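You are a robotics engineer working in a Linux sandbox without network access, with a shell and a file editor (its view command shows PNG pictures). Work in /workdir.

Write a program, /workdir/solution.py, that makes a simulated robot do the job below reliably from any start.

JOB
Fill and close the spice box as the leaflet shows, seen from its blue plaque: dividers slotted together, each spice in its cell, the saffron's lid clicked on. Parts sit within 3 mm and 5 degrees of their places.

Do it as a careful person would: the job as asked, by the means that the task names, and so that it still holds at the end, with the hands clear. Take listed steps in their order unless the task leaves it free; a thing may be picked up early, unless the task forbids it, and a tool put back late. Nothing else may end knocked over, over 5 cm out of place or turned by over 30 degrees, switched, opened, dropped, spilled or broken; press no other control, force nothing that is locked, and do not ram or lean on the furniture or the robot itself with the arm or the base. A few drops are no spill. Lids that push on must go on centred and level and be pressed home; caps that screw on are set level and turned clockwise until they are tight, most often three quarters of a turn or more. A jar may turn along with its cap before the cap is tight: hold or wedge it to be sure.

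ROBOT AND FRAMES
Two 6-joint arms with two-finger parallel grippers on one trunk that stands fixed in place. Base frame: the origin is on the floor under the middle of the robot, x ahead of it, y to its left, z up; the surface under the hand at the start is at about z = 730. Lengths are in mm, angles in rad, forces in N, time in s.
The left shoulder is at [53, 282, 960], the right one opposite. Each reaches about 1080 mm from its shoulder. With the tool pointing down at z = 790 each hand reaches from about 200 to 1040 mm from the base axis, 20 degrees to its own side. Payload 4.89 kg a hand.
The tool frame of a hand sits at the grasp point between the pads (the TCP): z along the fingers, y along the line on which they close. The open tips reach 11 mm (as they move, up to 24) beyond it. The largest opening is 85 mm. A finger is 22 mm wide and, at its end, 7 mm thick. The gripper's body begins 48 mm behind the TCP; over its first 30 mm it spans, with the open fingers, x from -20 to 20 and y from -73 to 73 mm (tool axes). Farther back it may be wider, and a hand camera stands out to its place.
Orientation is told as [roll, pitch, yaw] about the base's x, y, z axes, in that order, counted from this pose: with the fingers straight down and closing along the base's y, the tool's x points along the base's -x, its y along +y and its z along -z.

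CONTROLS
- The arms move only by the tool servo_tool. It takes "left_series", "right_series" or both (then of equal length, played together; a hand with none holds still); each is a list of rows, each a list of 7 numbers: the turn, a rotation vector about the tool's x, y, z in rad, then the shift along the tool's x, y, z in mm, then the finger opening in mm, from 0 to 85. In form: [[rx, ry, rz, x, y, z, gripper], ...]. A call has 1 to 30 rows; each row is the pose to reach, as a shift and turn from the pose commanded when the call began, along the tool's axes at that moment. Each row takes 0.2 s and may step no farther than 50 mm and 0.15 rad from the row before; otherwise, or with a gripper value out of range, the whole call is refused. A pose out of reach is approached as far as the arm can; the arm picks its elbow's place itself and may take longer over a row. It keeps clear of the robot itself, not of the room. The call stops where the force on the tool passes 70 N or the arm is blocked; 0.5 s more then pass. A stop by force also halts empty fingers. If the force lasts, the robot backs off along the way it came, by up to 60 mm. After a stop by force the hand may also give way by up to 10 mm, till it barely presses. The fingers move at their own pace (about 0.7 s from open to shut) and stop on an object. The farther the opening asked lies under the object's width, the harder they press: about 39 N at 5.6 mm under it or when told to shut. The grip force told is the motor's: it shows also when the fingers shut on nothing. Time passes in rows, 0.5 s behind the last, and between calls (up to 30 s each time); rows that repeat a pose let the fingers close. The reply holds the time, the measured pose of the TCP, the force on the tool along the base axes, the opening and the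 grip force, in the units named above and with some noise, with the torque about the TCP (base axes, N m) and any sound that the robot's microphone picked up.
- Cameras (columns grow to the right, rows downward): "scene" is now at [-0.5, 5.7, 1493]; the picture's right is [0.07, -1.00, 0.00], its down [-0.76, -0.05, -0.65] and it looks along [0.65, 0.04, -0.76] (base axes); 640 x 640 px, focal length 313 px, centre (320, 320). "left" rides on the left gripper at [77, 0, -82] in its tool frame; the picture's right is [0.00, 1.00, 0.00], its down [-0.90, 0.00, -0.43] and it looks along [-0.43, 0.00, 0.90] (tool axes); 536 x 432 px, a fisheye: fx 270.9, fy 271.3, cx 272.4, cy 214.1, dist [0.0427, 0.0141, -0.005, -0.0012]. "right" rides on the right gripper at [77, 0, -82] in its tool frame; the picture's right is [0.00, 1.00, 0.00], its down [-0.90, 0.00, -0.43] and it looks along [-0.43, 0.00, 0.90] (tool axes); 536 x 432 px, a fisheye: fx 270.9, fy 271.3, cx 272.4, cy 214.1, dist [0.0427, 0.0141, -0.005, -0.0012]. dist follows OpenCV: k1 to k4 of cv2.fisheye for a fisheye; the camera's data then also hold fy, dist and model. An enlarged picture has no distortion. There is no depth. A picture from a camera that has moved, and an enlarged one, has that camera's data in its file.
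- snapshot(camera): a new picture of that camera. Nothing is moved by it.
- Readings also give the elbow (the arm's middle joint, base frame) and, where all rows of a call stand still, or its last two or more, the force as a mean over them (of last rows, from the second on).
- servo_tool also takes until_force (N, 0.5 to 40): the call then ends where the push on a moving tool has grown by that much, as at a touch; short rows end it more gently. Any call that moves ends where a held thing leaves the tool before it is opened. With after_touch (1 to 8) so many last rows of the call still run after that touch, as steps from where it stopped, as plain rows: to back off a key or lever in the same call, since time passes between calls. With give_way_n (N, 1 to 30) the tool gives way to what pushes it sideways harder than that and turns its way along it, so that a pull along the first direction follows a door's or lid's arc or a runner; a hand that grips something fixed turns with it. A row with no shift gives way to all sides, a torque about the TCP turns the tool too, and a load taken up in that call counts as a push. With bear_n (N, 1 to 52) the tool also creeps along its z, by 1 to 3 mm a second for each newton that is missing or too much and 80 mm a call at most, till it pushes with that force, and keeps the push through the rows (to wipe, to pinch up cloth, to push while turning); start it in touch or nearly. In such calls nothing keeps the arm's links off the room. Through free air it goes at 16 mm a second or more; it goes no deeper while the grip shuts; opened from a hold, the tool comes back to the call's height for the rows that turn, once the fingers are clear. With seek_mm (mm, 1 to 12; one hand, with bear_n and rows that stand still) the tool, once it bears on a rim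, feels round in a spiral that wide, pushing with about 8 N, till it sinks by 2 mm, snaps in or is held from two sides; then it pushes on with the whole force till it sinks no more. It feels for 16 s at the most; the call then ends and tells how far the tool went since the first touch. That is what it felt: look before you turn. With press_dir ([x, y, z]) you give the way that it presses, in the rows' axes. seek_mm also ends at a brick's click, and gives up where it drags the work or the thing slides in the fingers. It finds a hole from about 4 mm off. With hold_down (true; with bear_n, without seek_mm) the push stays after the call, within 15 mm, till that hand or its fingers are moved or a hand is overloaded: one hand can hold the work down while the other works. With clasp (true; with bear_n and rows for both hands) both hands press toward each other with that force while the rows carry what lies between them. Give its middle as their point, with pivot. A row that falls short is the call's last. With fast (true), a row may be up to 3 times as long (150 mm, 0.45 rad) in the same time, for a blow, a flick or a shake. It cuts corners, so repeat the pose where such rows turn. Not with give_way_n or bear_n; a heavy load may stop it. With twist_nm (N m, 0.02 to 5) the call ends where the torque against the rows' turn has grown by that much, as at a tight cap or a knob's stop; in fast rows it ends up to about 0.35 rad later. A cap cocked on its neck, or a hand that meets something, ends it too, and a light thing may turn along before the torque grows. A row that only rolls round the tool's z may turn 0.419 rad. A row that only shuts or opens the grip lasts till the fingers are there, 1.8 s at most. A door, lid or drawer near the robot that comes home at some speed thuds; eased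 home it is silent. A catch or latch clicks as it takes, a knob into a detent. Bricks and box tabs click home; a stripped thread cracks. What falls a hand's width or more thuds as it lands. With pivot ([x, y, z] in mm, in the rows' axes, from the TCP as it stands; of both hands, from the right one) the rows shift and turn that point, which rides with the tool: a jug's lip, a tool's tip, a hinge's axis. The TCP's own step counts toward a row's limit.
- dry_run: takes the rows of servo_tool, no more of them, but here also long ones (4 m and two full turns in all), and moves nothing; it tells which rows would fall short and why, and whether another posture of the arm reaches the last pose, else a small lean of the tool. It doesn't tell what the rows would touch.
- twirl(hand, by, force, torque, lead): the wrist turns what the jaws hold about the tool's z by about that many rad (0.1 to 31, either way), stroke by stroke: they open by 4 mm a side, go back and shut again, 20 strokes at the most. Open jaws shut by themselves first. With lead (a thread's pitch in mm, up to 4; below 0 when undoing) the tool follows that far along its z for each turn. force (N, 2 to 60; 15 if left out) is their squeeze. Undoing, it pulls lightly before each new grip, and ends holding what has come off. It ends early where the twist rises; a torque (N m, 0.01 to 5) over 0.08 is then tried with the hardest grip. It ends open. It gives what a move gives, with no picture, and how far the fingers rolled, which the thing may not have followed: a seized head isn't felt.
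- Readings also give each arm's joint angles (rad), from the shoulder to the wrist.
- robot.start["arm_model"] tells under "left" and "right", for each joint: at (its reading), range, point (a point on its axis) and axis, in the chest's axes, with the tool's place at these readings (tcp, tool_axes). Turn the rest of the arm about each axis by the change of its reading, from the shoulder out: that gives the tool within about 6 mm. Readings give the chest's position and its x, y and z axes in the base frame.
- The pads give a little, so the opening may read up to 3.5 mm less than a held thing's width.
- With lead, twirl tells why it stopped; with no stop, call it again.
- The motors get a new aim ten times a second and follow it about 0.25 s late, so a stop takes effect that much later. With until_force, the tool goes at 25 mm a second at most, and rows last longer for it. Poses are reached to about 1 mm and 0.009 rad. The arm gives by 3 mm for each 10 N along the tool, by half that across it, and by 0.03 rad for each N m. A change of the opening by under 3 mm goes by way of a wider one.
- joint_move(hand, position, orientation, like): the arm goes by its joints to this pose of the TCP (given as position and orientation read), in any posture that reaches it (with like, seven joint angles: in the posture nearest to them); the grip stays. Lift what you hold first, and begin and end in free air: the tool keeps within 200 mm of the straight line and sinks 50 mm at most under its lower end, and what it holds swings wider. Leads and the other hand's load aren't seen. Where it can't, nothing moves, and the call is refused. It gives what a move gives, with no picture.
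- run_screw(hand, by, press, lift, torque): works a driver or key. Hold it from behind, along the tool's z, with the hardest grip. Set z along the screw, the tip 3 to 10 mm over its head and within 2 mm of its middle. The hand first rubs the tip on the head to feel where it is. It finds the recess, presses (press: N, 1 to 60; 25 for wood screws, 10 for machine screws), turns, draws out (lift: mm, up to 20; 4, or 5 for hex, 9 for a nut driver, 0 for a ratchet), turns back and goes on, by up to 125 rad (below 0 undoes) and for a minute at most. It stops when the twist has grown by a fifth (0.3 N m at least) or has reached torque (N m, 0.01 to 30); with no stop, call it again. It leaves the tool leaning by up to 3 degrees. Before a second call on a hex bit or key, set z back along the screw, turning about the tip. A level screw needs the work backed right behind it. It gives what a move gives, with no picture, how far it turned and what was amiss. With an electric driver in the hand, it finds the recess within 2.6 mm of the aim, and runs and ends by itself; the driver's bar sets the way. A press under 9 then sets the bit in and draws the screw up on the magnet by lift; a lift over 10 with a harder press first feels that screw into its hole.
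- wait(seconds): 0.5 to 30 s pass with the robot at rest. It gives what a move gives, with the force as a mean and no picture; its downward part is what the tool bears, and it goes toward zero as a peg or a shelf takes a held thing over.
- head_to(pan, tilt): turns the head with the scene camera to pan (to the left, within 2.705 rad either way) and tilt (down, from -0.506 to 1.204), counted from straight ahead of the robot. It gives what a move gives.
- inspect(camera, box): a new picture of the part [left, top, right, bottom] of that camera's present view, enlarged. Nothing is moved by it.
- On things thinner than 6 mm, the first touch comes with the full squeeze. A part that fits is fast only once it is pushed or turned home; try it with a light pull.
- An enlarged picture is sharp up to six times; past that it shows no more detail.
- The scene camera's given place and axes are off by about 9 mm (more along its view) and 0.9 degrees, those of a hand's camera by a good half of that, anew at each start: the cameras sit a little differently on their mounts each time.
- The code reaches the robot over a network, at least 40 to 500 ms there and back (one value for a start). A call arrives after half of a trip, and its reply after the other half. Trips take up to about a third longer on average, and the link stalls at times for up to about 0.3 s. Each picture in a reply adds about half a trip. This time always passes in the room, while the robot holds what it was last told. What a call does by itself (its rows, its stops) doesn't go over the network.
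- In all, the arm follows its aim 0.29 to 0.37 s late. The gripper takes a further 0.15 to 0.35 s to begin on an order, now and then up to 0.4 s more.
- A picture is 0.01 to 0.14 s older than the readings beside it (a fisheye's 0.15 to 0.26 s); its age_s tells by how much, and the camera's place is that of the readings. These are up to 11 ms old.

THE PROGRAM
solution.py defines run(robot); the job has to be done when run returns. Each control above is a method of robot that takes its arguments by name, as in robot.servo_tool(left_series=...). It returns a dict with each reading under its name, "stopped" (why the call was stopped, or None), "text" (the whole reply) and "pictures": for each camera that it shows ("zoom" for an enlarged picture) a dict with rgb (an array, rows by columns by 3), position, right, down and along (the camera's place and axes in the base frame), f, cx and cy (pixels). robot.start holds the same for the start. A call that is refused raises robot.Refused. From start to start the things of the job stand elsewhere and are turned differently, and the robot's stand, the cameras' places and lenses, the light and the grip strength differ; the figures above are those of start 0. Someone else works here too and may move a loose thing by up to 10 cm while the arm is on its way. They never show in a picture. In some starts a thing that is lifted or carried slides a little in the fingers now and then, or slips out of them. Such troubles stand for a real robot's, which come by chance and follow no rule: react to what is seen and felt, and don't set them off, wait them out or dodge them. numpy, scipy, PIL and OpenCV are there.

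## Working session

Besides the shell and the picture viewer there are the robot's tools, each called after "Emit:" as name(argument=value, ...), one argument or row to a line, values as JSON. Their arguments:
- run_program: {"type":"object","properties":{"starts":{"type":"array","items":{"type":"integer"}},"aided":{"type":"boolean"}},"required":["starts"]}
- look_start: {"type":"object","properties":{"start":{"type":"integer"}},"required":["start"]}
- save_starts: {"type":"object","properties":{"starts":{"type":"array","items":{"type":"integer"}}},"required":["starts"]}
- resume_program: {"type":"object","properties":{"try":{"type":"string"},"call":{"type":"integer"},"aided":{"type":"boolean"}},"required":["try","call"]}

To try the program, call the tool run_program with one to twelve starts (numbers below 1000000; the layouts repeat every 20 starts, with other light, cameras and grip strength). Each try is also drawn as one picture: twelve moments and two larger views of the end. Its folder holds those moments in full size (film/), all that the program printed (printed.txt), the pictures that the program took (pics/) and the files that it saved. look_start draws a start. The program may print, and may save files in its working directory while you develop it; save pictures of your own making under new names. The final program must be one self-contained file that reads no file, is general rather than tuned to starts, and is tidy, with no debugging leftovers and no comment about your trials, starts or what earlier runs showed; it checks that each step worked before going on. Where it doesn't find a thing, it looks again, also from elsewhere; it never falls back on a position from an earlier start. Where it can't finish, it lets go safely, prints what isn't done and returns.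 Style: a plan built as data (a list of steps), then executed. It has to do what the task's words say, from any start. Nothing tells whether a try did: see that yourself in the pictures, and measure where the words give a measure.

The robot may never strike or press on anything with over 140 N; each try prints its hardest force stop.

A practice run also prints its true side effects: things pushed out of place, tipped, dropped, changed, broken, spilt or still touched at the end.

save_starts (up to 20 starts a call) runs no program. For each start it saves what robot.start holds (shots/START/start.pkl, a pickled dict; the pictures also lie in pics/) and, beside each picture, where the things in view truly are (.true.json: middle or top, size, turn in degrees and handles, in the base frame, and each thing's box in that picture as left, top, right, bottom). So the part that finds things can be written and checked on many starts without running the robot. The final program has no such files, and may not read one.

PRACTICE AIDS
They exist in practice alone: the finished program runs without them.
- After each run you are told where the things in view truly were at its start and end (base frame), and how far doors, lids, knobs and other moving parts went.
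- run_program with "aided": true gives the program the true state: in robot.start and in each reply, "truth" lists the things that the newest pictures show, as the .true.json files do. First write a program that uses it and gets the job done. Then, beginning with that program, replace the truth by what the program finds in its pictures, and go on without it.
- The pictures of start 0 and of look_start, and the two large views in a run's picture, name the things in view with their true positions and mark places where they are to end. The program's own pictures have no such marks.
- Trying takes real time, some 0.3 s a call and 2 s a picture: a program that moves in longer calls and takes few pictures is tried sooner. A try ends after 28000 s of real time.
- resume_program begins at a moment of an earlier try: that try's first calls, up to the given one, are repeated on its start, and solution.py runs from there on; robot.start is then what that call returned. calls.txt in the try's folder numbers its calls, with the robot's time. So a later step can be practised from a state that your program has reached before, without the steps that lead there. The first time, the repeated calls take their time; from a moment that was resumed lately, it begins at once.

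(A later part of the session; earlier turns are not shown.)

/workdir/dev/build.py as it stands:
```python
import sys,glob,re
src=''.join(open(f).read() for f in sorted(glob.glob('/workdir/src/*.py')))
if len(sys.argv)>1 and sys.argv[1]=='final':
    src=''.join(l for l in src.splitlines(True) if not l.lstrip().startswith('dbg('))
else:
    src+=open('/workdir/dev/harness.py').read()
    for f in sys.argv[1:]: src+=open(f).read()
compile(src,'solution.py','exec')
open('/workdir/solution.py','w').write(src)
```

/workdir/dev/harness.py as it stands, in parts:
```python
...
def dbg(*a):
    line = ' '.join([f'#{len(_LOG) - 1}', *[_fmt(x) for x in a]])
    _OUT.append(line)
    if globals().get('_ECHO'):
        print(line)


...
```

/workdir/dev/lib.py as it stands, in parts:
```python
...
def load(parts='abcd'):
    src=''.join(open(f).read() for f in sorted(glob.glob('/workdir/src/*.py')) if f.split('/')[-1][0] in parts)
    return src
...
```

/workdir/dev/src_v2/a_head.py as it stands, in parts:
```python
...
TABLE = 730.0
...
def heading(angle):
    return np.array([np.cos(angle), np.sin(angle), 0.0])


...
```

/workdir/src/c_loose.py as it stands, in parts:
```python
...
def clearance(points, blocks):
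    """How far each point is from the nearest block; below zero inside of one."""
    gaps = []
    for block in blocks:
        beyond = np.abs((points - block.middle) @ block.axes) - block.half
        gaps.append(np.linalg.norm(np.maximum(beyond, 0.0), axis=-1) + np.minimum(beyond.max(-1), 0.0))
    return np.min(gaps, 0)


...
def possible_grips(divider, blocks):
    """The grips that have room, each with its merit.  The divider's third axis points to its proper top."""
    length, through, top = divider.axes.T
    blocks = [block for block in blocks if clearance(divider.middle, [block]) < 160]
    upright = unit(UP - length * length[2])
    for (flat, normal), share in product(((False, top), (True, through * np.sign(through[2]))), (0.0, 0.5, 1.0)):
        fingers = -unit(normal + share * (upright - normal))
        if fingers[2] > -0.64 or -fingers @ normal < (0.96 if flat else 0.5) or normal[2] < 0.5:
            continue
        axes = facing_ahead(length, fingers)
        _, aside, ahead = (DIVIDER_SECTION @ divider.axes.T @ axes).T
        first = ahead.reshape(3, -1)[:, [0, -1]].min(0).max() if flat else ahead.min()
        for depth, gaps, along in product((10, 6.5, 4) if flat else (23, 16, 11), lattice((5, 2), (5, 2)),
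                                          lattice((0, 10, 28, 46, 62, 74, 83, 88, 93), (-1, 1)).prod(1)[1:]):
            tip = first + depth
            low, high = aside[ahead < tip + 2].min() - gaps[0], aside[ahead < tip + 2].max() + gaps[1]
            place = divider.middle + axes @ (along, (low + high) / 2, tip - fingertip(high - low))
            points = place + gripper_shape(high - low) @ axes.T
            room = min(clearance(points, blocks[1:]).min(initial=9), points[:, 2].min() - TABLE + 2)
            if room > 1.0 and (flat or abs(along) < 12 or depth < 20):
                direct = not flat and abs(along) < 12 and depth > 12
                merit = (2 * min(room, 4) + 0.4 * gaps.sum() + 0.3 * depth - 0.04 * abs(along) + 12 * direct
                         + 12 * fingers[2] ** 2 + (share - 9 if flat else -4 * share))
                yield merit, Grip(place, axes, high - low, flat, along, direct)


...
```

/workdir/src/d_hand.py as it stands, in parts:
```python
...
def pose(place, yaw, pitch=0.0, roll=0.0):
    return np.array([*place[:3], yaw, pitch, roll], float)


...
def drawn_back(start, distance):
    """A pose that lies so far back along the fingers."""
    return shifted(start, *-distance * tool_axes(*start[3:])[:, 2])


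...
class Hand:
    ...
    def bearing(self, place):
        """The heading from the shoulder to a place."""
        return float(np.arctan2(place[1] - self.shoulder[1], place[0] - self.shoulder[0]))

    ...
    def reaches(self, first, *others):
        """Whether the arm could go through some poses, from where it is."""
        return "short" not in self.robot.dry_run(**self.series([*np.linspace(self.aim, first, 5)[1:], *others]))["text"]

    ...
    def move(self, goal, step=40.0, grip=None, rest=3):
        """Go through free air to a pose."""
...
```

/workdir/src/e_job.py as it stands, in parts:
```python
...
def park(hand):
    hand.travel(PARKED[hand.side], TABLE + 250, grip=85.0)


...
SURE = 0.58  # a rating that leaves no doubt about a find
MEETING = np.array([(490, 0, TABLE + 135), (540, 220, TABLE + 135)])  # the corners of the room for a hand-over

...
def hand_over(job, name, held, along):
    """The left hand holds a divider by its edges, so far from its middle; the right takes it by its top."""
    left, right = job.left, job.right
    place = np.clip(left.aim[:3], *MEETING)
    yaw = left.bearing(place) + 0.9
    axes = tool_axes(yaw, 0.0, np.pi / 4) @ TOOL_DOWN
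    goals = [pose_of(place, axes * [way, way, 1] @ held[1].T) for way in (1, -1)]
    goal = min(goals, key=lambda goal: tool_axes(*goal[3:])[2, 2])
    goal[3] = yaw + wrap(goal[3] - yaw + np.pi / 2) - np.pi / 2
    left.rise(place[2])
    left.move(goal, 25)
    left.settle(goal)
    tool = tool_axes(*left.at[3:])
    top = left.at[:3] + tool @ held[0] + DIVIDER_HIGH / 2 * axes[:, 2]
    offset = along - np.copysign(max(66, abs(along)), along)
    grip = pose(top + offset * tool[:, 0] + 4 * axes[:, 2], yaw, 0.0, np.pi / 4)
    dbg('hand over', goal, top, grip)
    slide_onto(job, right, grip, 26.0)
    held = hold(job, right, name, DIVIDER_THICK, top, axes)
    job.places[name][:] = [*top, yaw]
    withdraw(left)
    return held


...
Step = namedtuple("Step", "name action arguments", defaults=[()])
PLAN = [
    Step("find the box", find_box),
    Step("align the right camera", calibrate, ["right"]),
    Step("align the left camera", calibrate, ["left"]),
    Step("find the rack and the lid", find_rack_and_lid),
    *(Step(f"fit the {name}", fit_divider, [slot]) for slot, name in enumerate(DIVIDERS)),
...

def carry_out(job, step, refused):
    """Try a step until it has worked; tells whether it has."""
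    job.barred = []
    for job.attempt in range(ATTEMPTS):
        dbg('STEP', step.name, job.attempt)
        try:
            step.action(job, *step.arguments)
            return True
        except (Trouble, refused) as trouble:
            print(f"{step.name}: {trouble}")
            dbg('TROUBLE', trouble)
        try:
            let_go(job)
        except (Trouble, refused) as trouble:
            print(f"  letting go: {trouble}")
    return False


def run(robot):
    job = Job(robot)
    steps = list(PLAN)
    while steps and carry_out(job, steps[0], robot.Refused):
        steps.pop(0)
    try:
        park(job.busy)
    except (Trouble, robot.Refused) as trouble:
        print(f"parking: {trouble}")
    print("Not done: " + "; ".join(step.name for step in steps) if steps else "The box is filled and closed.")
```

```bash
cd /workdir && grep -E "DROP|search|regrip|push|hand over|TROUBLE" runs/021_start40/dbg.txt runs/021_start25/dbg.txt | cut -d: -f2- | cut -c1-220
```

```text
#53 DROP far dark divider 0.03
#53 TROUBLE lost
#71 search [444.63 311.38 765.27 0.626] 0.74 [428.75 334.69 757.40]
#84 search [428.75 334.69 757.40 -2.320] 0.73 [428.73 334.64 757.34]
#85 regrip far dark divider [428.73 334.64 757.34] [0.0493 0.0722 0.996] [421.96 330.04 781.11 0.819 0.0865 -0.0133] 12.00 False 10.00 True
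#121 DROP near dark divider 0.55
#121 TROUBLE lost
#138 search [536.50 191.65 765.45 -0.390] 0.86 [539.24 205.19 732.97]
#139 regrip near dark divider [539.24 205.19 732.97] [0.166 -0.986 -0.0101] [549.21 206.86 753.38 0.166 0.0057 -0.0000] 40.05 True -10.00 False
#153 hand over [540.00 206.28 865.00 0.486 0.0014 -0.796] [541.29 178.50 860.65] [493.16 149.69 863.76 0.481 0.0000 0.785]
#185 search [575.95 25.98 797.00 -0.782] 0.70 [576.77 25.16 784.27]
#186 regrip near dark divider [576.77 25.16 784.27] [-0.0047 0.0057 1.000] [576.69 25.25 800.22 -0.780 -0.0073 -0.0007] 15.00 False 0.00 True
#223 DROP left pale divider 0.07
#223 TROUBLE lost
#240 search [506.68 247.21 765.79 0.680] 0.61 [477.82 283.51 748.72]
#253 search [477.82 283.51 748.72 0.896] 0.67 [478.05 283.29 749.53]
#254 regrip left pale divider [478.05 283.29 749.53] [0.500 -0.390 0.773] [478.09 283.35 762.64 0.901 0.0054 -0.0000] 32.88 False 0.00 True
#259 TROUBLE the fingers shut to 16 mm, not 5 mm
#277 search [478.05 283.29 749.53 0.901] 0.70 [474.65 286.10 751.49]
#278 regrip left pale divider [474.65 286.10 751.49] [-0.0014 0.0026 1.000] [416.92 213.22 774.56 0.902 0.0012 -0.0027] 15.00 False 93.00 False
#287 TROUBLE the part slipped out of the fingers
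#308 search [474.65 286.10 751.49 -2.240] 0.61 [474.07 283.53 748.01]
#309 regrip left pale divider [474.07 283.53 748.01] [0.438 -0.339 0.832] [423.25 205.32 769.94 0.905 0.0051 0.294] 19.85 False 93.00 False
#341 search [575.89 26.25 797.00 -0.778] 0.82 [576.30 25.75 783.60]
#342 regrip left pale divider [576.30 25.75 783.60] [0.0009 0.0025 1.000] [576.31 25.79 799.56 -0.772 -0.0011 -0.0024] 15.00 False 0.00 True
#377 DROP right pale divider 0.49
#377 TROUBLE lost
#393 search [559.11 170.71 765.77 0.426] 0.80 [524.88 228.53 733.56]
#405 search [524.88 228.53 733.56 0.631] 0.77 [524.75 228.61 733.57]
#406 regrip right pale divider [524.75 228.61 733.57] [-0.588 0.809 -0.0202] [524.77 228.62 753.87 0.628 0.0009 0.0000] 40.09 True 0.00 False
#411 TROUBLE the hand met something on its way down
#428 search [524.75 228.61 733.57 0.628] 0.75 [588.84 242.34 733.15]
#438 search [588.84 242.34 733.15 0.634] 0.81 [589.13 242.51 733.77]
#439 regrip right pale divider [589.13 242.51 733.77] [-0.593 0.805 -0.0160] [589.19 242.56 754.14 0.635 0.0037 -0.0000] 40.08 True 0.00 False
#449 TROUBLE the part slipped out of the fingers
#467 search [589.13 242.51 733.77 0.635] 0.76 [570.07 301.95 733.74]
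#481 search [570.07 301.95 733.74 0.424] 0.85 [570.36 302.22 733.51]
#482 regrip right pale divider [570.36 302.22 733.51] [-0.412 0.911 0.0092] [570.38 302.23 753.99 0.424 0.0010 -0.0000] 40.04 True 0.00 False
#493 hand over [540.00 220.00 865.00 -2.634 0.0003 0.771] [553.25 198.89 860.40] [496.84 164.51 863.23 0.505 0.0000 0.785]
#530 search [575.23 26.21 797.00 -0.775] 0.85 [575.56 25.72 783.67]
#531 regrip right pale divider [575.56 25.72 783.67] [0.0004 0.0038 1.000] [575.57 25.79 799.63 -0.781 -0.0024 -0.0030] 15.00 False 0.00 True
#51 DROP far dark divider 1.01
#51 TROUBLE lost
#66 search [591.55 183.73 765.95 0.720] 0.49 [589.36 120.55 769.04]
#76 search [589.36 120.55 769.04 1.430] 0.47 [593.66 119.73 769.05]
#87 search [592.18 364.36 765.00 -1.320] 0.38 [633.87 374.91 765.34]
#97 search [633.87 374.91 765.34 -1.323] 0.37 [629.27 373.91 777.10]
#108 search [620.30 112.47 767.00 1.506] 0.56 [593.04 120.47 769.56]
#118 search [593.04 120.47 769.56 1.427] 0.42 [593.45 119.88 768.48]
#128 search [741.55 183.73 765.95 0.720] 0.37 [643.27 114.96 741.66]
#138 search [643.27 114.96 741.66 1.483] 0.39 [643.73 106.27 742.11]
#148 search [591.55 333.73 765.95 0.720] 0.40 [633.62 376.17 764.70]
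#158 search [633.62 376.17 764.70 -1.324] 0.36 [632.20 374.49 759.28]
#171 search [441.55 183.73 765.95 0.720] 0.38 [530.09 113.93 758.98]
#182 search [530.09 113.93 758.98 -1.666] 0.34 [549.74 114.33 739.94]
#192 search [591.55 33.73 765.95 0.720] 0.62 [593.16 118.69 769.06]
#202 search [593.16 118.69 769.06 -1.713] 0.43 [593.54 119.59 768.57]
#203 regrip far dark divider [593.54 119.59 768.57] [-0.0624 -0.181 0.981] [592.55 116.71 784.23 1.433 -0.189 -0.0369] 15.00 False 0.00 True
#240 DROP near dark divider 0.01
#240 TROUBLE lost
#255 search [620.97 372.09 766.10 -1.322] 0.67 [622.27 366.70 750.84]
#256 regrip near dark divider [622.27 366.70 750.84] [0.0026 -0.0020 1.000] [622.31 366.67 766.80 -1.322 0.0026 -0.0021] 15.00 False 0.00 True
#292 DROP left pale divider 0.11
#292 TROUBLE lost
#307 search [633.35 302.88 766.48 -0.959] 0.73 [627.80 345.12 748.74]
#317 search [627.80 345.12 748.74 -1.177] 0.74 [627.78 345.12 749.15]
#318 regrip left pale divider [627.78 345.12 749.15] [-0.923 -0.385 0.0205] [627.77 345.15 763.45 -1.175 -0.0020 -0.0000] 40.10 True 0.00 False
#328 hand over [540.00 220.00 865.00 0.506 0.0003 -0.767] [549.69 203.29 866.25] [608.85 232.69 869.21 0.505 0.0000 0.785]
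#360 search [545.90 74.15 797.00 -0.847] 0.83 [546.37 75.20 783.92]
#361 regrip left pale divider [546.37 75.20 783.92] [0.0092 0.0154 1.000] [546.52 75.45 799.88 -0.842 -0.0053 -0.0171] 15.00 False 0.00 True
#398 DROP right pale divider 0.63
#398 TROUBLE lost
#413 search [609.99 180.38 766.41 -0.368] 0.79 [641.92 251.20 733.79]
#423 search [641.92 251.20 733.79 -0.349] 0.80 [641.70 251.42 733.93]
#424 regrip right pale divider [641.70 251.42 733.93] [0.343 0.939 0.0150] [641.69 251.43 754.32 -0.351 -0.0005 0.0000] 40.07 True 0.00 False
#435 hand over [540.00 220.00 865.00 -2.631 0.0057 0.770] [552.96 198.86 861.06] [496.88 163.91 863.43 0.505 0.0000 0.785]
#441 TROUBLE the fingers shut to 0 mm, not 5 mm
#469 search [641.70 251.42 733.93 -0.351] 0.81 [553.26 282.45 733.03]
#480 search [553.26 282.45 733.03 -0.331] 0.81 [553.56 282.23 733.82]
#481 regrip right pale divider [553.56 282.23 733.82] [0.324 0.946 0.0316] [553.53 282.25 753.95 -0.330 -0.0017 0.0000] 40.14 True 0.00 False
#492 hand over [540.00 220.00 865.00 -2.636 0.0025 0.754] [552.19 198.55 859.98] [495.82 164.11 862.61 0.505 0.0000 0.785]
#525 search [546.00 74.27 797.00 -0.847] 0.84 [547.16 75.37 783.96]
#526 regrip right pale divider [547.16 75.37 783.96] [0.0082 0.0151 1.000] [547.29 75.61 799.92 -0.850 -0.0059 -0.0161] 15.00 False 0.00 True
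```

```bash
cd /workdir && grep -v fallen runs/021_start28/dbg.txt | sed -n '/^#83 search/,/^#116/p' | cut -c1-200; echo; grep -E "^#(40[5-9]|41[0-4]|439|44[0-9]) " runs/021_start40/dbg.txt | grep -v fallen | cut -c1-220; echo;  grep -E "^#(42[4-9]|43[0-9]|44[0-9]|45[0-3]) " runs/021_start25/dbg.txt | grep -v fallen | cut -c1-220
```

```text
#83 search [486.26 378.14 748.00 -2.274] 0.67 [486.47 378.36 749.04]
#83    slots [0.238 0.0034]
#84 regrip far dark divider [486.47 378.36 749.04] [-0.762 0.643 -0.0704] [426.52 307.38 763.15 0.869 0.0062 0.0000] 40.28 True 93.00 False
#85    play left 10 {} None [426.88 309.55 874.65 0.869 0.0030 -0.0040] 0.00 0.01 41.10 
#86    play left 15 {'until_force': 4} None [426.48 308.75 799.05 0.869 0.0030 -0.0040] 0.10 0.02 41.10 
#87    play left 2 {} None [426.58 308.75 799.05 0.869 0.0030 -0.0040] -0.90 0.00 41.10 
#88    play left 3 {} None [426.58 308.65 798.25 0.869 0.0110 0.0040] 0.40 -0.01 41.10 
#89    play left 3 {} None [427.78 307.75 798.05 0.869 0.0110 0.0040] -0.10 -0.01 41.10 
#90    play left 18 {'until_force': 2} None [427.38 306.35 762.05 0.869 0.0110 0.0040] -0.20 -0.00 41.10 
#91    play left 5 {} None [428.08 306.65 762.25 0.869 0.0070 -0.0020] 0.40 0.00 29.60 
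#91 held far dark divider [-92.55 1.731 12.55]
#92    play left 4 {} None [425.58 306.85 792.85 0.869 0.0070 0.0000] 0.20 -0.03 29.60 
#93    play left 7 {} None [426.98 307.25 852.85 0.869 0.0070 0.0000] 0.80 0.01 29.60 
#94    play left 1 {} None [427.78 308.65 866.95 0.869 0.0070 -0.0020] 0.10 -0.02 29.60 
#95    play left 20 {} None [469.18 251.05 865.75 -1.454 -0.0020 0.559] -0.80 0.03 29.60 
#96    play left 14 {} None [489.98 220.25 866.65 -2.677 0.0020 0.861] 0.20 0.00 29.60 
#96 hand over [490.00 220.00 865.00 -2.677 0.0009 0.854] [416.27 160.80 868.89] [417.54 158.27 871.72 0.465 0.0000 0.785]
#97    play right 19 {} None [453.36 88.89 951.22 0.462 0.0000 0.787] 0.30 0.00 26.20 
#98    play right 16 {'until_force': 4} None [430.16 136.89 895.62 0.462 0.0020 0.787] 0.60 -0.00 26.20 
#99    play right 2 {} None [430.36 136.89 895.82 0.462 0.0000 0.787] 0.40 -0.01 26.20 
#100    play right 3 {} None [428.26 135.39 896.12 0.462 0.0000 0.787] -0.60 0.00 26.20 
#101    play right 3 {} None [428.56 135.59 896.92 0.471 0.0000 0.787] 0.00 -0.01 26.20 
#102    play right 18 {'until_force': 2} None [415.76 159.19 872.32 0.471 0.0000 0.787] 0.50 -0.03 26.20 
#103    play right 5 {} None [415.96 158.79 871.82 0.464 0.0070 0.778] 0.60 0.01 5.00 
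#103 held far dark divider [-1.196 -0.879 3.244]
#104    play left 5 {} None [489.68 220.25 866.75 -2.677 -0.0020 0.859] -1.10 -0.02 40.50 
#105    play left 8 {} None [472.48 256.55 903.15 -2.676 0.0000 0.859] 0.50 -0.01 40.50 
#106    play left 2 {} None [470.98 258.05 905.35 -2.669 0.0020 0.850] -0.30 0.00 40.50 
#106 TROUBLE the left hand did not get to its place (None)
#107    play left 5 {} None [470.98 258.15 905.35 -2.669 0.0020 0.850] 0.50 0.03 51.40 
#108    play left 8 {} None [470.68 259.75 907.15 -2.667 0.0020 0.850] 0.70 -0.01 51.40 
#109    play left 7 {} None [469.38 260.55 909.15 -2.660 0.0020 0.850] 0.30 -0.00 51.40 
#109 STEP fit the far dark divider 2
#110    play right 7 {} None [416.86 157.89 980.12 0.471 0.0000 0.787] -0.20 0.03 4.90 
#111    play right 21 {} None [470.56 -449.51 1060.32 0.0030 0.0000 -0.0020] 0.20 0.03 85.20 (heard: thud)
#112    play left 20 {} None [742.78 140.45 914.85 -0.363 0.135 0.121] 0.30 -0.01 85.30 
#113    play left 7 {} None [785.28 120.15 915.65 -0.0020 0.154 0.0000] -0.20 0.00 85.30 
#114    square [720.60 121.06 0.0025] 0.98 56
#116    play left 13 {} None [482.63 47.10 897.33 0.461 0.0050 0.0000] 0.40 0.04 85.30 

#405 search [524.88 228.53 733.56 0.631] 0.77 [524.75 228.61 733.57]
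#405    slots [0.0022 0.481]
#406 regrip right pale divider [524.75 228.61 733.57] [-0.588 0.809 -0.0202] [524.77 228.62 753.87 0.628 0.0009 0.0000] 40.09 True 0.00 False
#407    play left 9 {} None [525.66 226.61 863.13 0.628 0.0030 0.0000] 0.10 0.01 39.60 
#408    play left 15 {'until_force': 4} None [525.26 227.71 789.43 0.628 0.0030 0.0000] 0.40 -0.03 39.60 
#409    play left 2 {} None [525.16 227.81 789.43 0.628 0.0030 0.0000] -0.10 0.01 39.60 
#410    play left 3 {} None [525.16 228.71 788.13 0.628 0.0030 0.0000] -0.10 -0.04 39.60 
#411    play left 18 {'until_force': 2} stopped in row 17 touch [524.56 228.61 758.33 0.628 0.0030 -0.0020] 0.80 -0.00 39.90 
#411 TROUBLE the hand met something on its way down
#412    play left 5 {} None [524.56 228.61 758.33 0.628 0.0030 0.0000] -0.20 -0.03 50.90 
#413    play left 4 {} None [525.76 227.61 787.93 0.628 0.0030 -0.0020] 0.70 -0.02 50.90 
#414    play left 6 {} None [524.96 228.91 880.83 0.628 0.0030 0.0000] 0.00 -0.06 50.90 
#414 STEP fit the right pale divider 2
#439 regrip right pale divider [589.13 242.51 733.77] [-0.593 0.805 -0.0160] [589.19 242.56 754.14 0.635 0.0037 -0.0000] 40.08 True 0.00 False
#440    play left 9 {} None [589.73 241.08 863.79 0.635 0.0020 0.0020] 0.20 0.03 40.20 
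#441    play left 16 {'until_force': 4} None [589.53 241.78 789.09 0.635 0.0020 0.0020] -0.90 -0.02 40.20 
#442    play left 2 {} None [589.43 241.78 788.89 0.635 0.0020 0.0020] -0.90 -0.00 40.20 
#443    play left 3 {} None [589.33 242.98 789.19 0.635 0.0070 -0.0070] 0.40 0.01 40.20 
#444    play left 19 {'until_force': 2} None [589.73 241.88 753.79 0.635 0.0070 -0.0050] 0.20 0.00 40.20 
#445    play left 5 {} None [589.53 242.08 754.49 0.637 0.0050 -0.0050] 4.00 0.01 30.00 
#445 held right pale divider [-0.0355 0.695 20.71]
#446    play left 4 {} None [589.43 242.58 782.89 0.635 0.0070 -0.0050] -1.10 0.01 30.00 
#447    play left 7 {} None [589.03 242.68 842.49 0.635 0.0070 -0.0050] -0.50 -0.01 30.00 
#448    play left 1 {} None [589.13 242.58 864.79 0.635 0.0070 -0.0050] -0.60 -0.01 30.00 
#449    play left 20 {} stopped in row 7 (left hand): the held thing left the tool; the commanded pose is now the measured one [582.03 238.18 865.29 0.171 0.0050 0.113] -0.10 0.01 0.10 (heard: thud)
#449 TROUBLE the part slipped out of the fingers

#424 regrip right pale divider [641.70 251.42 733.93] [0.343 0.939 0.0150] [641.69 251.43 754.32 -0.351 -0.0005 0.0000] 40.07 True 0.00 False
#425    play left 9 {} None [642.27 251.77 864.37 -0.351 0.0070 0.0000] 0.20 -0.00 40.30 
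#426    play left 16 {'until_force': 4} None [641.37 251.37 788.77 -0.351 0.0070 0.0000] -0.20 -0.01 40.30 
#427    play left 2 {} None [641.57 251.47 788.87 -0.351 0.0070 0.0000] 0.40 -0.01 40.30 
#428    play left 18 {'until_force': 2} stopped in row 18 touch [642.27 251.77 753.57 -0.351 0.0070 0.0000] 0.80 -0.05 40.50 
#429    play left 2 {} None [642.27 251.77 754.67 -0.351 0.0070 0.0000] -0.40 -0.01 40.00 
#430    play left 5 {} None [642.27 251.77 754.87 -0.351 0.0070 0.0000] 0.60 0.04 30.20 
#430 held right pale divider [0.270 -0.525 20.94]
#431    play left 4 {} None [641.67 252.47 784.97 -0.351 0.0070 0.0000] -0.60 -0.03 30.20 
#432    play left 7 {} None [642.17 251.77 844.37 -0.351 0.0070 0.0000] -0.10 -0.03 30.20 
#433    play left 1 {} None [642.37 252.57 865.27 -0.351 0.0070 0.0000] -0.70 -0.04 30.20 
#434    play left 20 {} None [542.67 221.07 865.27 -2.588 0.0040 0.752] -0.10 -0.05 30.20 
#435    play left 4 {} None [540.37 220.57 865.57 -2.627 0.0070 0.764] 0.00 -0.02 30.20 
#435 hand over [540.00 220.00 865.00 -2.631 0.0057 0.770] [552.96 198.86 861.06] [496.88 163.91 863.43 0.505 0.0000 0.785]
#436    play right 20 {} None [534.31 95.59 939.86 0.508 -0.0020 0.779] -0.50 -0.02 26.30 
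#437    play right 16 {'until_force': 4} None [509.11 141.49 886.66 0.508 -0.0020 0.779] 0.10 -0.01 26.30 
#438    play right 2 {} None [509.01 141.39 886.76 0.508 -0.0020 0.779] -0.10 -0.03 26.30 
#439    play right 3 {} None [509.01 142.49 887.86 0.508 0.0020 0.791] -0.20 -0.01 26.30 
#440    play right 18 {'until_force': 2} None [495.91 164.39 862.36 0.508 0.0020 0.791] -0.10 -0.02 26.30 
#441    play right 5 {} None [495.81 164.39 862.36 0.508 0.0020 0.791] -0.80 -0.00 0.10 
#441 TROUBLE the fingers shut to 0 mm, not 5 mm
#442    play right 5 {} None [495.81 164.39 862.36 0.508 0.0020 0.791] 0.90 0.02 10.70 
#443    play right 8 {} None [520.81 120.29 911.46 0.508 0.0020 0.791] -0.50 -0.01 10.70 
#444    play right 5 {} None [520.31 121.39 978.86 0.508 0.0020 0.791] 0.10 0.03 10.70 
#445    play right 20 {} None [470.41 -449.71 1061.26 0.0000 -0.0060 -0.0030] -1.20 0.03 84.90 
#446    play left 20 {} None [640.07 250.97 825.47 -0.394 0.0050 0.0100] -0.90 -0.01 30.20 
#447    play left 4 {} None [641.67 252.27 824.17 -0.349 0.0010 0.0020] 0.10 -0.02 30.20 
#448    play left 1 {} None [641.67 252.27 824.17 -0.349 0.0010 0.0020] -0.10 0.01 30.20 
#449    play left 8 {} None [641.87 252.17 795.27 -0.349 0.0010 0.0020] -0.30 -0.01 30.20 
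#450    play left 3 {} None [642.07 252.07 794.07 -0.349 0.0010 0.0020] -0.40 0.01 30.20 
#451    play left 14 {'until_force': 2.0} None [641.87 251.07 780.37 -0.349 0.0010 0.0020] -0.50 -0.03 30.20 
#452    play left 11 {'until_force': 4} None [642.17 251.67 760.87 -0.349 0.0010 0.0020] -0.20 -0.02 30.20 
#453    play left 13 {'until_force': 4} stopped in row 9  touch [641.77 251.77 754.77 -0.349 0.0030 0.0020] 1.10 0.04 30.20 
#453 depth -0.05 off [0.0819 0.346 -0.0479 0.0017 0.0035 0.0020]
```

```bash
cd /workdir && python3 - <<'E'
import pickle
for run,idx in (('021_start28',(94,95,96,104,105,106,109)),('021_start25',(433,434,435,492,499,500,501,502)),('021_start40',(153,160,161,162,493,500,501,502))):
    log=pickle.load(open(f'runs/{run}/log.pkl','rb'))
    for i in idx:
        r=log[i][2]
        print(run,i,log[i][0],r.get('left_position'),r.get('left_orientation'),r.get('left_joint angles'),[l for l in r['text'].split('\n') if 'short' in l])
E
```

```text
021_start28 94 servo_tool [427.3, 307.7, 865.6] [-0.002, 0.007, 0.869] [-0.063, -0.04, 0.0, 2.395, 2.349, 1.566, 0.806] []
021_start28 95 servo_tool [468.7, 250.1, 864.4] [0.559, -0.002, -1.454] [0.171, 0.164, 0.0, 2.576, 3.279, 1.719, -1.325] []
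021_start28 96 servo_tool [489.5, 219.3, 865.3] [0.861, 0.002, -2.677] [-0.288, 0.23, 0.0, 2.581, 3.016, 0.728, -2.875] []
021_start28 104 servo_tool [489.2, 219.3, 865.4] [0.859, -0.002, -2.677] [-0.288, 0.229, 0.0, 2.58, 3.007, 0.73, -2.875] []
021_start28 105 servo_tool [472.0, 255.6, 901.8] [0.859, 0.0, -2.676] [-0.417, -0.023, 0.0, 2.595, 2.628, 0.714, -3.067] ['left hand out of reach, approached as far as the arm can: row 7 (row 7: joint 6 at its end (1 is at the shoulder); short by 7.0 mm and 0.0 rad)']
021_start28 106 servo_tool [470.5, 257.1, 904.0] [0.85, 0.002, -2.669] [-0.419, -0.04, 0.0, 2.599, 2.623, 0.723, -3.058] ['left hand out of reach, approached as far as the arm can: row 1 (row 1: joint 6 at its end (1 is at the shoulder); short by 5.0 mm and 0.0 rad)']
021_start28 109 servo_tool [468.9, 259.6, 907.8] [0.85, 0.002, -2.66] [-0.428, -0.063, 0.0, 2.602, 2.602, 0.723, -3.06] ['left hand out of reach, approached as far as the arm can: row 1 (row 1: joint 6 at its end (1 is at the shoulder); short by 7.0 mm and 0.0 rad)']
021_start25 433 servo_tool [641.6, 253.0, 864.2] [0.0, 0.007, -0.351] [0.058, 0.438, 0.0, 1.785, 2.218, 1.573, -0.295] []
021_start25 434 servo_tool [541.9, 221.5, 864.2] [0.752, 0.004, -2.588] [-0.197, 0.288, 0.0, 2.435, 3.042, 0.878, -2.67] []
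021_start25 435 servo_tool [539.6, 221.0, 864.5] [0.764, 0.007, -2.627] [-0.208, 0.284, 0.0, 2.433, 3.005, 0.852, -2.728] []
021_start25 492 servo_tool [539.1, 220.6, 863.5] [0.754, 0.003, -2.636] [-0.202, 0.281, 0.0, 2.426, 2.985, 0.86, -2.737] []
021_start25 499 servo_tool [539.3, 220.3, 863.6] [0.754, 0.005, -2.637] [-0.202, 0.281, 0.0, 2.426, 2.986, 0.86, -2.737] []
021_start25 500 servo_tool [515.1, 262.2, 914.5] [0.754, 0.007, -2.637] [-0.33, 0.028, 0.0, 2.459, 2.655, 0.833, -2.904] []
021_start25 501 servo_tool [516.0, 262.2, 979.0] [0.754, 0.007, -2.637] [-0.33, -0.133, 0.0, 2.37, 2.407, 0.833, -2.902] []
021_start25 502 servo_tool [477.0, 442.5, 1049.2] [0.101, 0.006, -0.354] [-0.33, -0.223, 0.0, 2.026, 1.864, 1.653, -0.688] []
021_start40 153 servo_tool [539.5, 207.7, 864.2] [-0.792, 0.005, 0.489] [-0.19, 0.307, 0.0, 2.423, 3.014, 0.82, 0.414] []
021_start40 160 servo_tool [516.5, 251.7, 912.4] [-0.794, 0.009, 0.487] [-0.321, 0.058, 0.0, 2.457, 2.674, 0.791, 0.234] []
021_start40 161 servo_tool [516.5, 251.3, 979.4] [-0.792, 0.007, 0.487] [-0.321, -0.115, 0.0, 2.374, 2.416, 0.791, 0.234] []
021_start40 162 servo_tool [470.3, 472.3, 1057.7] [-0.003, 0.0, 0.003] [-0.459, -0.222, 0.0, 1.984, 1.761, 1.567, -0.456] []
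021_start40 493 servo_tool [540.6, 221.6, 863.9] [0.773, 0.0, -2.637] [-0.213, 0.29, 0.0, 2.428, 2.99, 0.838, -2.745] []
021_start40 500 servo_tool [540.5, 221.6, 863.9] [0.775, 0.0, -2.637] [-0.213, 0.29, 0.0, 2.428, 2.991, 0.836, -2.744] []
021_start40 501 servo_tool [516.8, 264.5, 913.6] [0.775, 0.0, -2.636] [-0.347, 0.037, 0.0, 2.459, 2.651, 0.808, -2.922] []
021_start40 502 servo_tool [517.3, 265.3, 979.0] [0.773, 0.0, -2.635] [-0.347, -0.129, 0.0, 2.374, 2.396, 0.808, -2.922] []
```

```bash
cd /workdir && python3 - <<'E'
def sub(path, old, new):
    s=open(path).read()
    assert s.count(old)==1, (path, old, s.count(old))
    open(path,'w').write(s.replace(old,new))
J='src/e_job.py'; L='src/c_loose.py'
sub(L,'''    gaps = []
    for block in blocks:
        beyond = np.abs((points - block.middle) @ block.axes) - block.half
        gaps.append(np.linalg.norm(np.maximum(beyond, 0.0), axis=-1) + np.minimum(beyond.max(-1), 0.0))
    return np.min(gaps, 0)
''','''    gaps = np.full(points.shape[:-1], np.inf)
    for block in blocks:
        beyond = np.abs((points - block.middle) @ block.axes) - block.half
        gaps = np.minimum(gaps, np.linalg.norm(np.maximum(beyond, 0.0), axis=-1) + np.minimum(beyond.max(-1), 0.0))
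    return gaps
''')
sub(L,".min(initial=9)",".min()")
sub(J,'''def carry_out(job, step, refused):
    """Try a step until it has worked; tells whether it has."""''','''def carry_out(job, step):
    """Try a step until it has worked, whatever stopped it before; tells whether it has."""''')
sub(J,'''        except (Trouble, refused) as trouble:
            print(f"{step.name}: {trouble}")
            dbg('TROUBLE', trouble)
''','''        except Exception as trouble:
            print(f"{step.name}: {trouble}")
            dbg('TROUBLE', trouble, '' if isinstance(trouble, Trouble) else 'CRASH ' + __import__('traceback').format_exc())
''')
sub(J,'''        except (Trouble, refused) as trouble:
            print(f"  letting go: {trouble}")
''','''        except Exception as trouble:
            print(f"  letting go: {trouble}")
            dbg('TROUBLE', trouble, '' if isinstance(trouble, Trouble) else 'CRASH ' + __import__('traceback').format_exc())
''')
sub(J,"carry_out(job, steps[0], robot.Refused)","carry_out(job, steps[0])")
E
cat > dev/x_dry.py <<'E'


def experiment(job):
    left, right = job.left, job.right
    park(right)
    left.move(pose((560, 250, 870), 0.3))
    for x, y, off in product((490, 540, 590), (0, 110, 220), (0.9, 1.1, 1.3)):
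        place = np.array([x, y, TABLE + 135.0])
        yaw = left.bearing(place) + off
        out = []
        for extra in (-0.15, 0.15):
            for goal in (pose(place, yaw, 0, -np.pi / 4 - extra), pose(place, yaw - np.pi, 0, np.pi / 4 + extra)):
                out.append(int(left.reaches(goal, drawn_back(goal, 70))))
        for along in (-95, 95):
            grip = pose(place + along * heading(yaw) + 25 * heading(yaw - np.pi / 2), yaw, 0, np.pi / 4)
            out.append(int(right.reaches(drawn_back(grip, 110), grip)))
        print(x, y, off, out)


PLAN[:] = [Step('experiment', experiment)]
E
python3 dev/build.py dev/x_dry.py
```

```text
(no output)
```

Emit:
run_program(
  starts=[28],
  aided=true,
)

```text
start 28: the program ran to its end; ended at 57 s after 165 calls; force stops 0; side effects: none; picture: runs/022_start28/film.png
truly, at the start (base frame, mm): spice box middle [719.0, 120.0, 748.0], turned -90.0 degrees; dark divider middle [494.0, 386.0, 750.0], turned -127.0 degrees; dark divider middle [518.0, 368.0, 750.0], turned -127.0 degrees; pale divider middle [542.0, 350.0, 750.0], turned -127.0 degrees; pale divider middle [566.0, 332.0, 750.0], turned -127.0 degrees; turmeric cup middle [768.0, -185.0, 753.0], turned 133.0 degrees; chilli cup middle [529.0, 88.0, 753.0], turned -80.0 degrees; cumin cup middle [429.0, -169.0, 753.0], turned -31.0 degrees; cardamom cup middle [861.0, 135.0, 753.0], turned 174.0 degrees; saffron cup middle [876.0, -243.0, 753.0], turned -116.0 degrees; salt cup middle [674.0, -179.0, 753.0], turned -121.0 degrees; nigella cup middle [456.0, -58.0, 753.0], turned 0.0 degrees; rose petal cup middle [601.0, -58.0, 753.0], turned 119.0 degrees; sumac cup middle [844.0, -79.0, 753.0], turned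 131.0 degrees; spice box lid middle [870.0, 363.0, 761.0], turned -80.0 degrees; saffron cup lid middle [871.0, 30.0, 736.0], turned 93.0 degrees
truly, at the end (base frame, mm): spice box middle [719.0, 120.0, 748.0], turned -90.0 degrees; dark divider middle [494.0, 386.0, 750.0], turned -127.0 degrees; dark divider middle [518.0, 368.0, 750.0], turned -127.0 degrees; pale divider middle [542.0, 350.0, 750.0], turned -127.0 degrees; pale divider middle [566.0, 332.0, 750.0], turned -127.0 degrees; turmeric cup middle [768.0, -185.0, 753.0], turned 133.0 degrees; chilli cup middle [529.0, 88.0, 753.0], turned -80.0 degrees; cumin cup middle [429.0, -169.0, 753.0], turned -31.0 degrees; cardamom cup middle [861.0, 135.0, 753.0], turned 174.0 degrees; saffron cup middle [876.0, -243.0, 753.0], turned -116.0 degrees; salt cup middle [674.0, -179.0, 753.0], turned -121.0 degrees; nigella cup middle [456.0, -58.0, 753.0], turned 0.0 degrees; rose petal cup middle [601.0, -58.0, 753.0], turned 119.0 degrees; sumac cup middle [844.0, -79.0, 753.0], turned 131.0 degrees; spice box lid middle [870.0, 363.0, 761.0], turned -80.0 degrees; saffron cup lid middle [871.0, 30.0, 736.0], turned 93.0 degrees
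490 0 0.9 [1, 0, 1, 0, 1, 1]
490 0 1.1 [1, 1, 1, 1, 1, 1]
490 0 1.3 [1, 1, 1, 1, 1, 1]
490 110 0.9 [1, 0, 1, 0, 1, 1]
490 110 1.1 [1, 1, 1, 1, 1, 1]
490 110 1.3 [1, 1, 1, 1, 1, 1]
490 220 0.9 [1, 1, 1, 0, 1, 1]
490 220 1.1 [1, 1, 1, 1, 1, 1]
490 220 1.3 [1, 1, 0, 0, 1, 1]
540 0 0.9 [1, 0, 1, 0, 1, 1]
540 0 1.1 [1, 1, 1, 1, 1, 1]
540 0 1.3 [1, 1, 1, 1, 1, 1]
540 110 0.9 [1, 1, 1, 1, 1, 1]
540 110 1.1 [1, 1, 1, 1, 1, 1]
540 110 1.3 [1, 1, 1, 1, 1, 1]
540 220 0.9 [1, 1, 1, 1, 1, 1]
540 220 1.1 [1, 1, 1, 1, 1, 1]
540 220 1.3 [1, 1, 1, 1, 1, 0]
590 0 0.9 [1, 0, 1, 0, 1, 1]
590 0 1.1 [1, 1, 1, 1, 1, 1]
590 0 1.3 [1, 1, 1, 1, 1, 1]
590 110 0.9 [1, 1, 1, 1, 1, 1]
590 110 1.1 [1, 1, 1, 1, 1, 1]
590 110 1.3 [1, 1, 1, 1, 1, 1]
590 220 0.9 [1, 1, 1, 1, 1, 1]
590 220 1.1 [1, 1, 1, 1, 1, 0]
590 220 1.3 [1, 1, 1, 1, 1, 0]
The box is filled and closed.
```

```bash
cd /workdir && sed -i 's/yaw = left.bearing(place) + 0.9/yaw = left.bearing(place) + 1.1/; s/(490, 0, TABLE + 135), (540, 220, TABLE + 135)/(505, 0, TABLE + 135), (540, 220, TABLE + 135)/' src/e_job.py && python3 dev/build.py && ls runs/021_start23 runs/021_start23/film | head -40; ls dev
```

```text
runs/021_start23:
calls.txt
dbg.txt
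film
film.png
log.pkl
pics
printed.txt
solution.py

runs/021_start23/film:
00_0s.png
01_32s.png
02_76s.png
03_106s.png
04_135s.png
05_244s.png
06_305s.png
07_459s.png
08_598s.png
09_753s.png
10_1034s.png
11_1092s.png
ba0.py
base.py
build.py
drops.py
fallback_v1.py
harness.py
leaf.py
lib.py
mont.py
rect.py
show.py
src_v1
src_v2
t_boxfit.py
t_c.py
t_coarse.py
t_col.py
t_cups.py
t_disc.py
t_div.py
t_divcol.py
t_fall.py
t_fall2.py
t_finger.py
t_gap.py
t_grips.py
t_hd.py
t_held.py
t_ins.py
t_lid.py
t_lid2.py
t_ortho.py
t_ortho2.py
t_plaque.py
t_plaque2.py
t_push.py
t_reach.py
t_rim.py
t_seg.py
t_slips.py
t_trace.py
x_drop.py
x_drop2.py
x_dry.py
```

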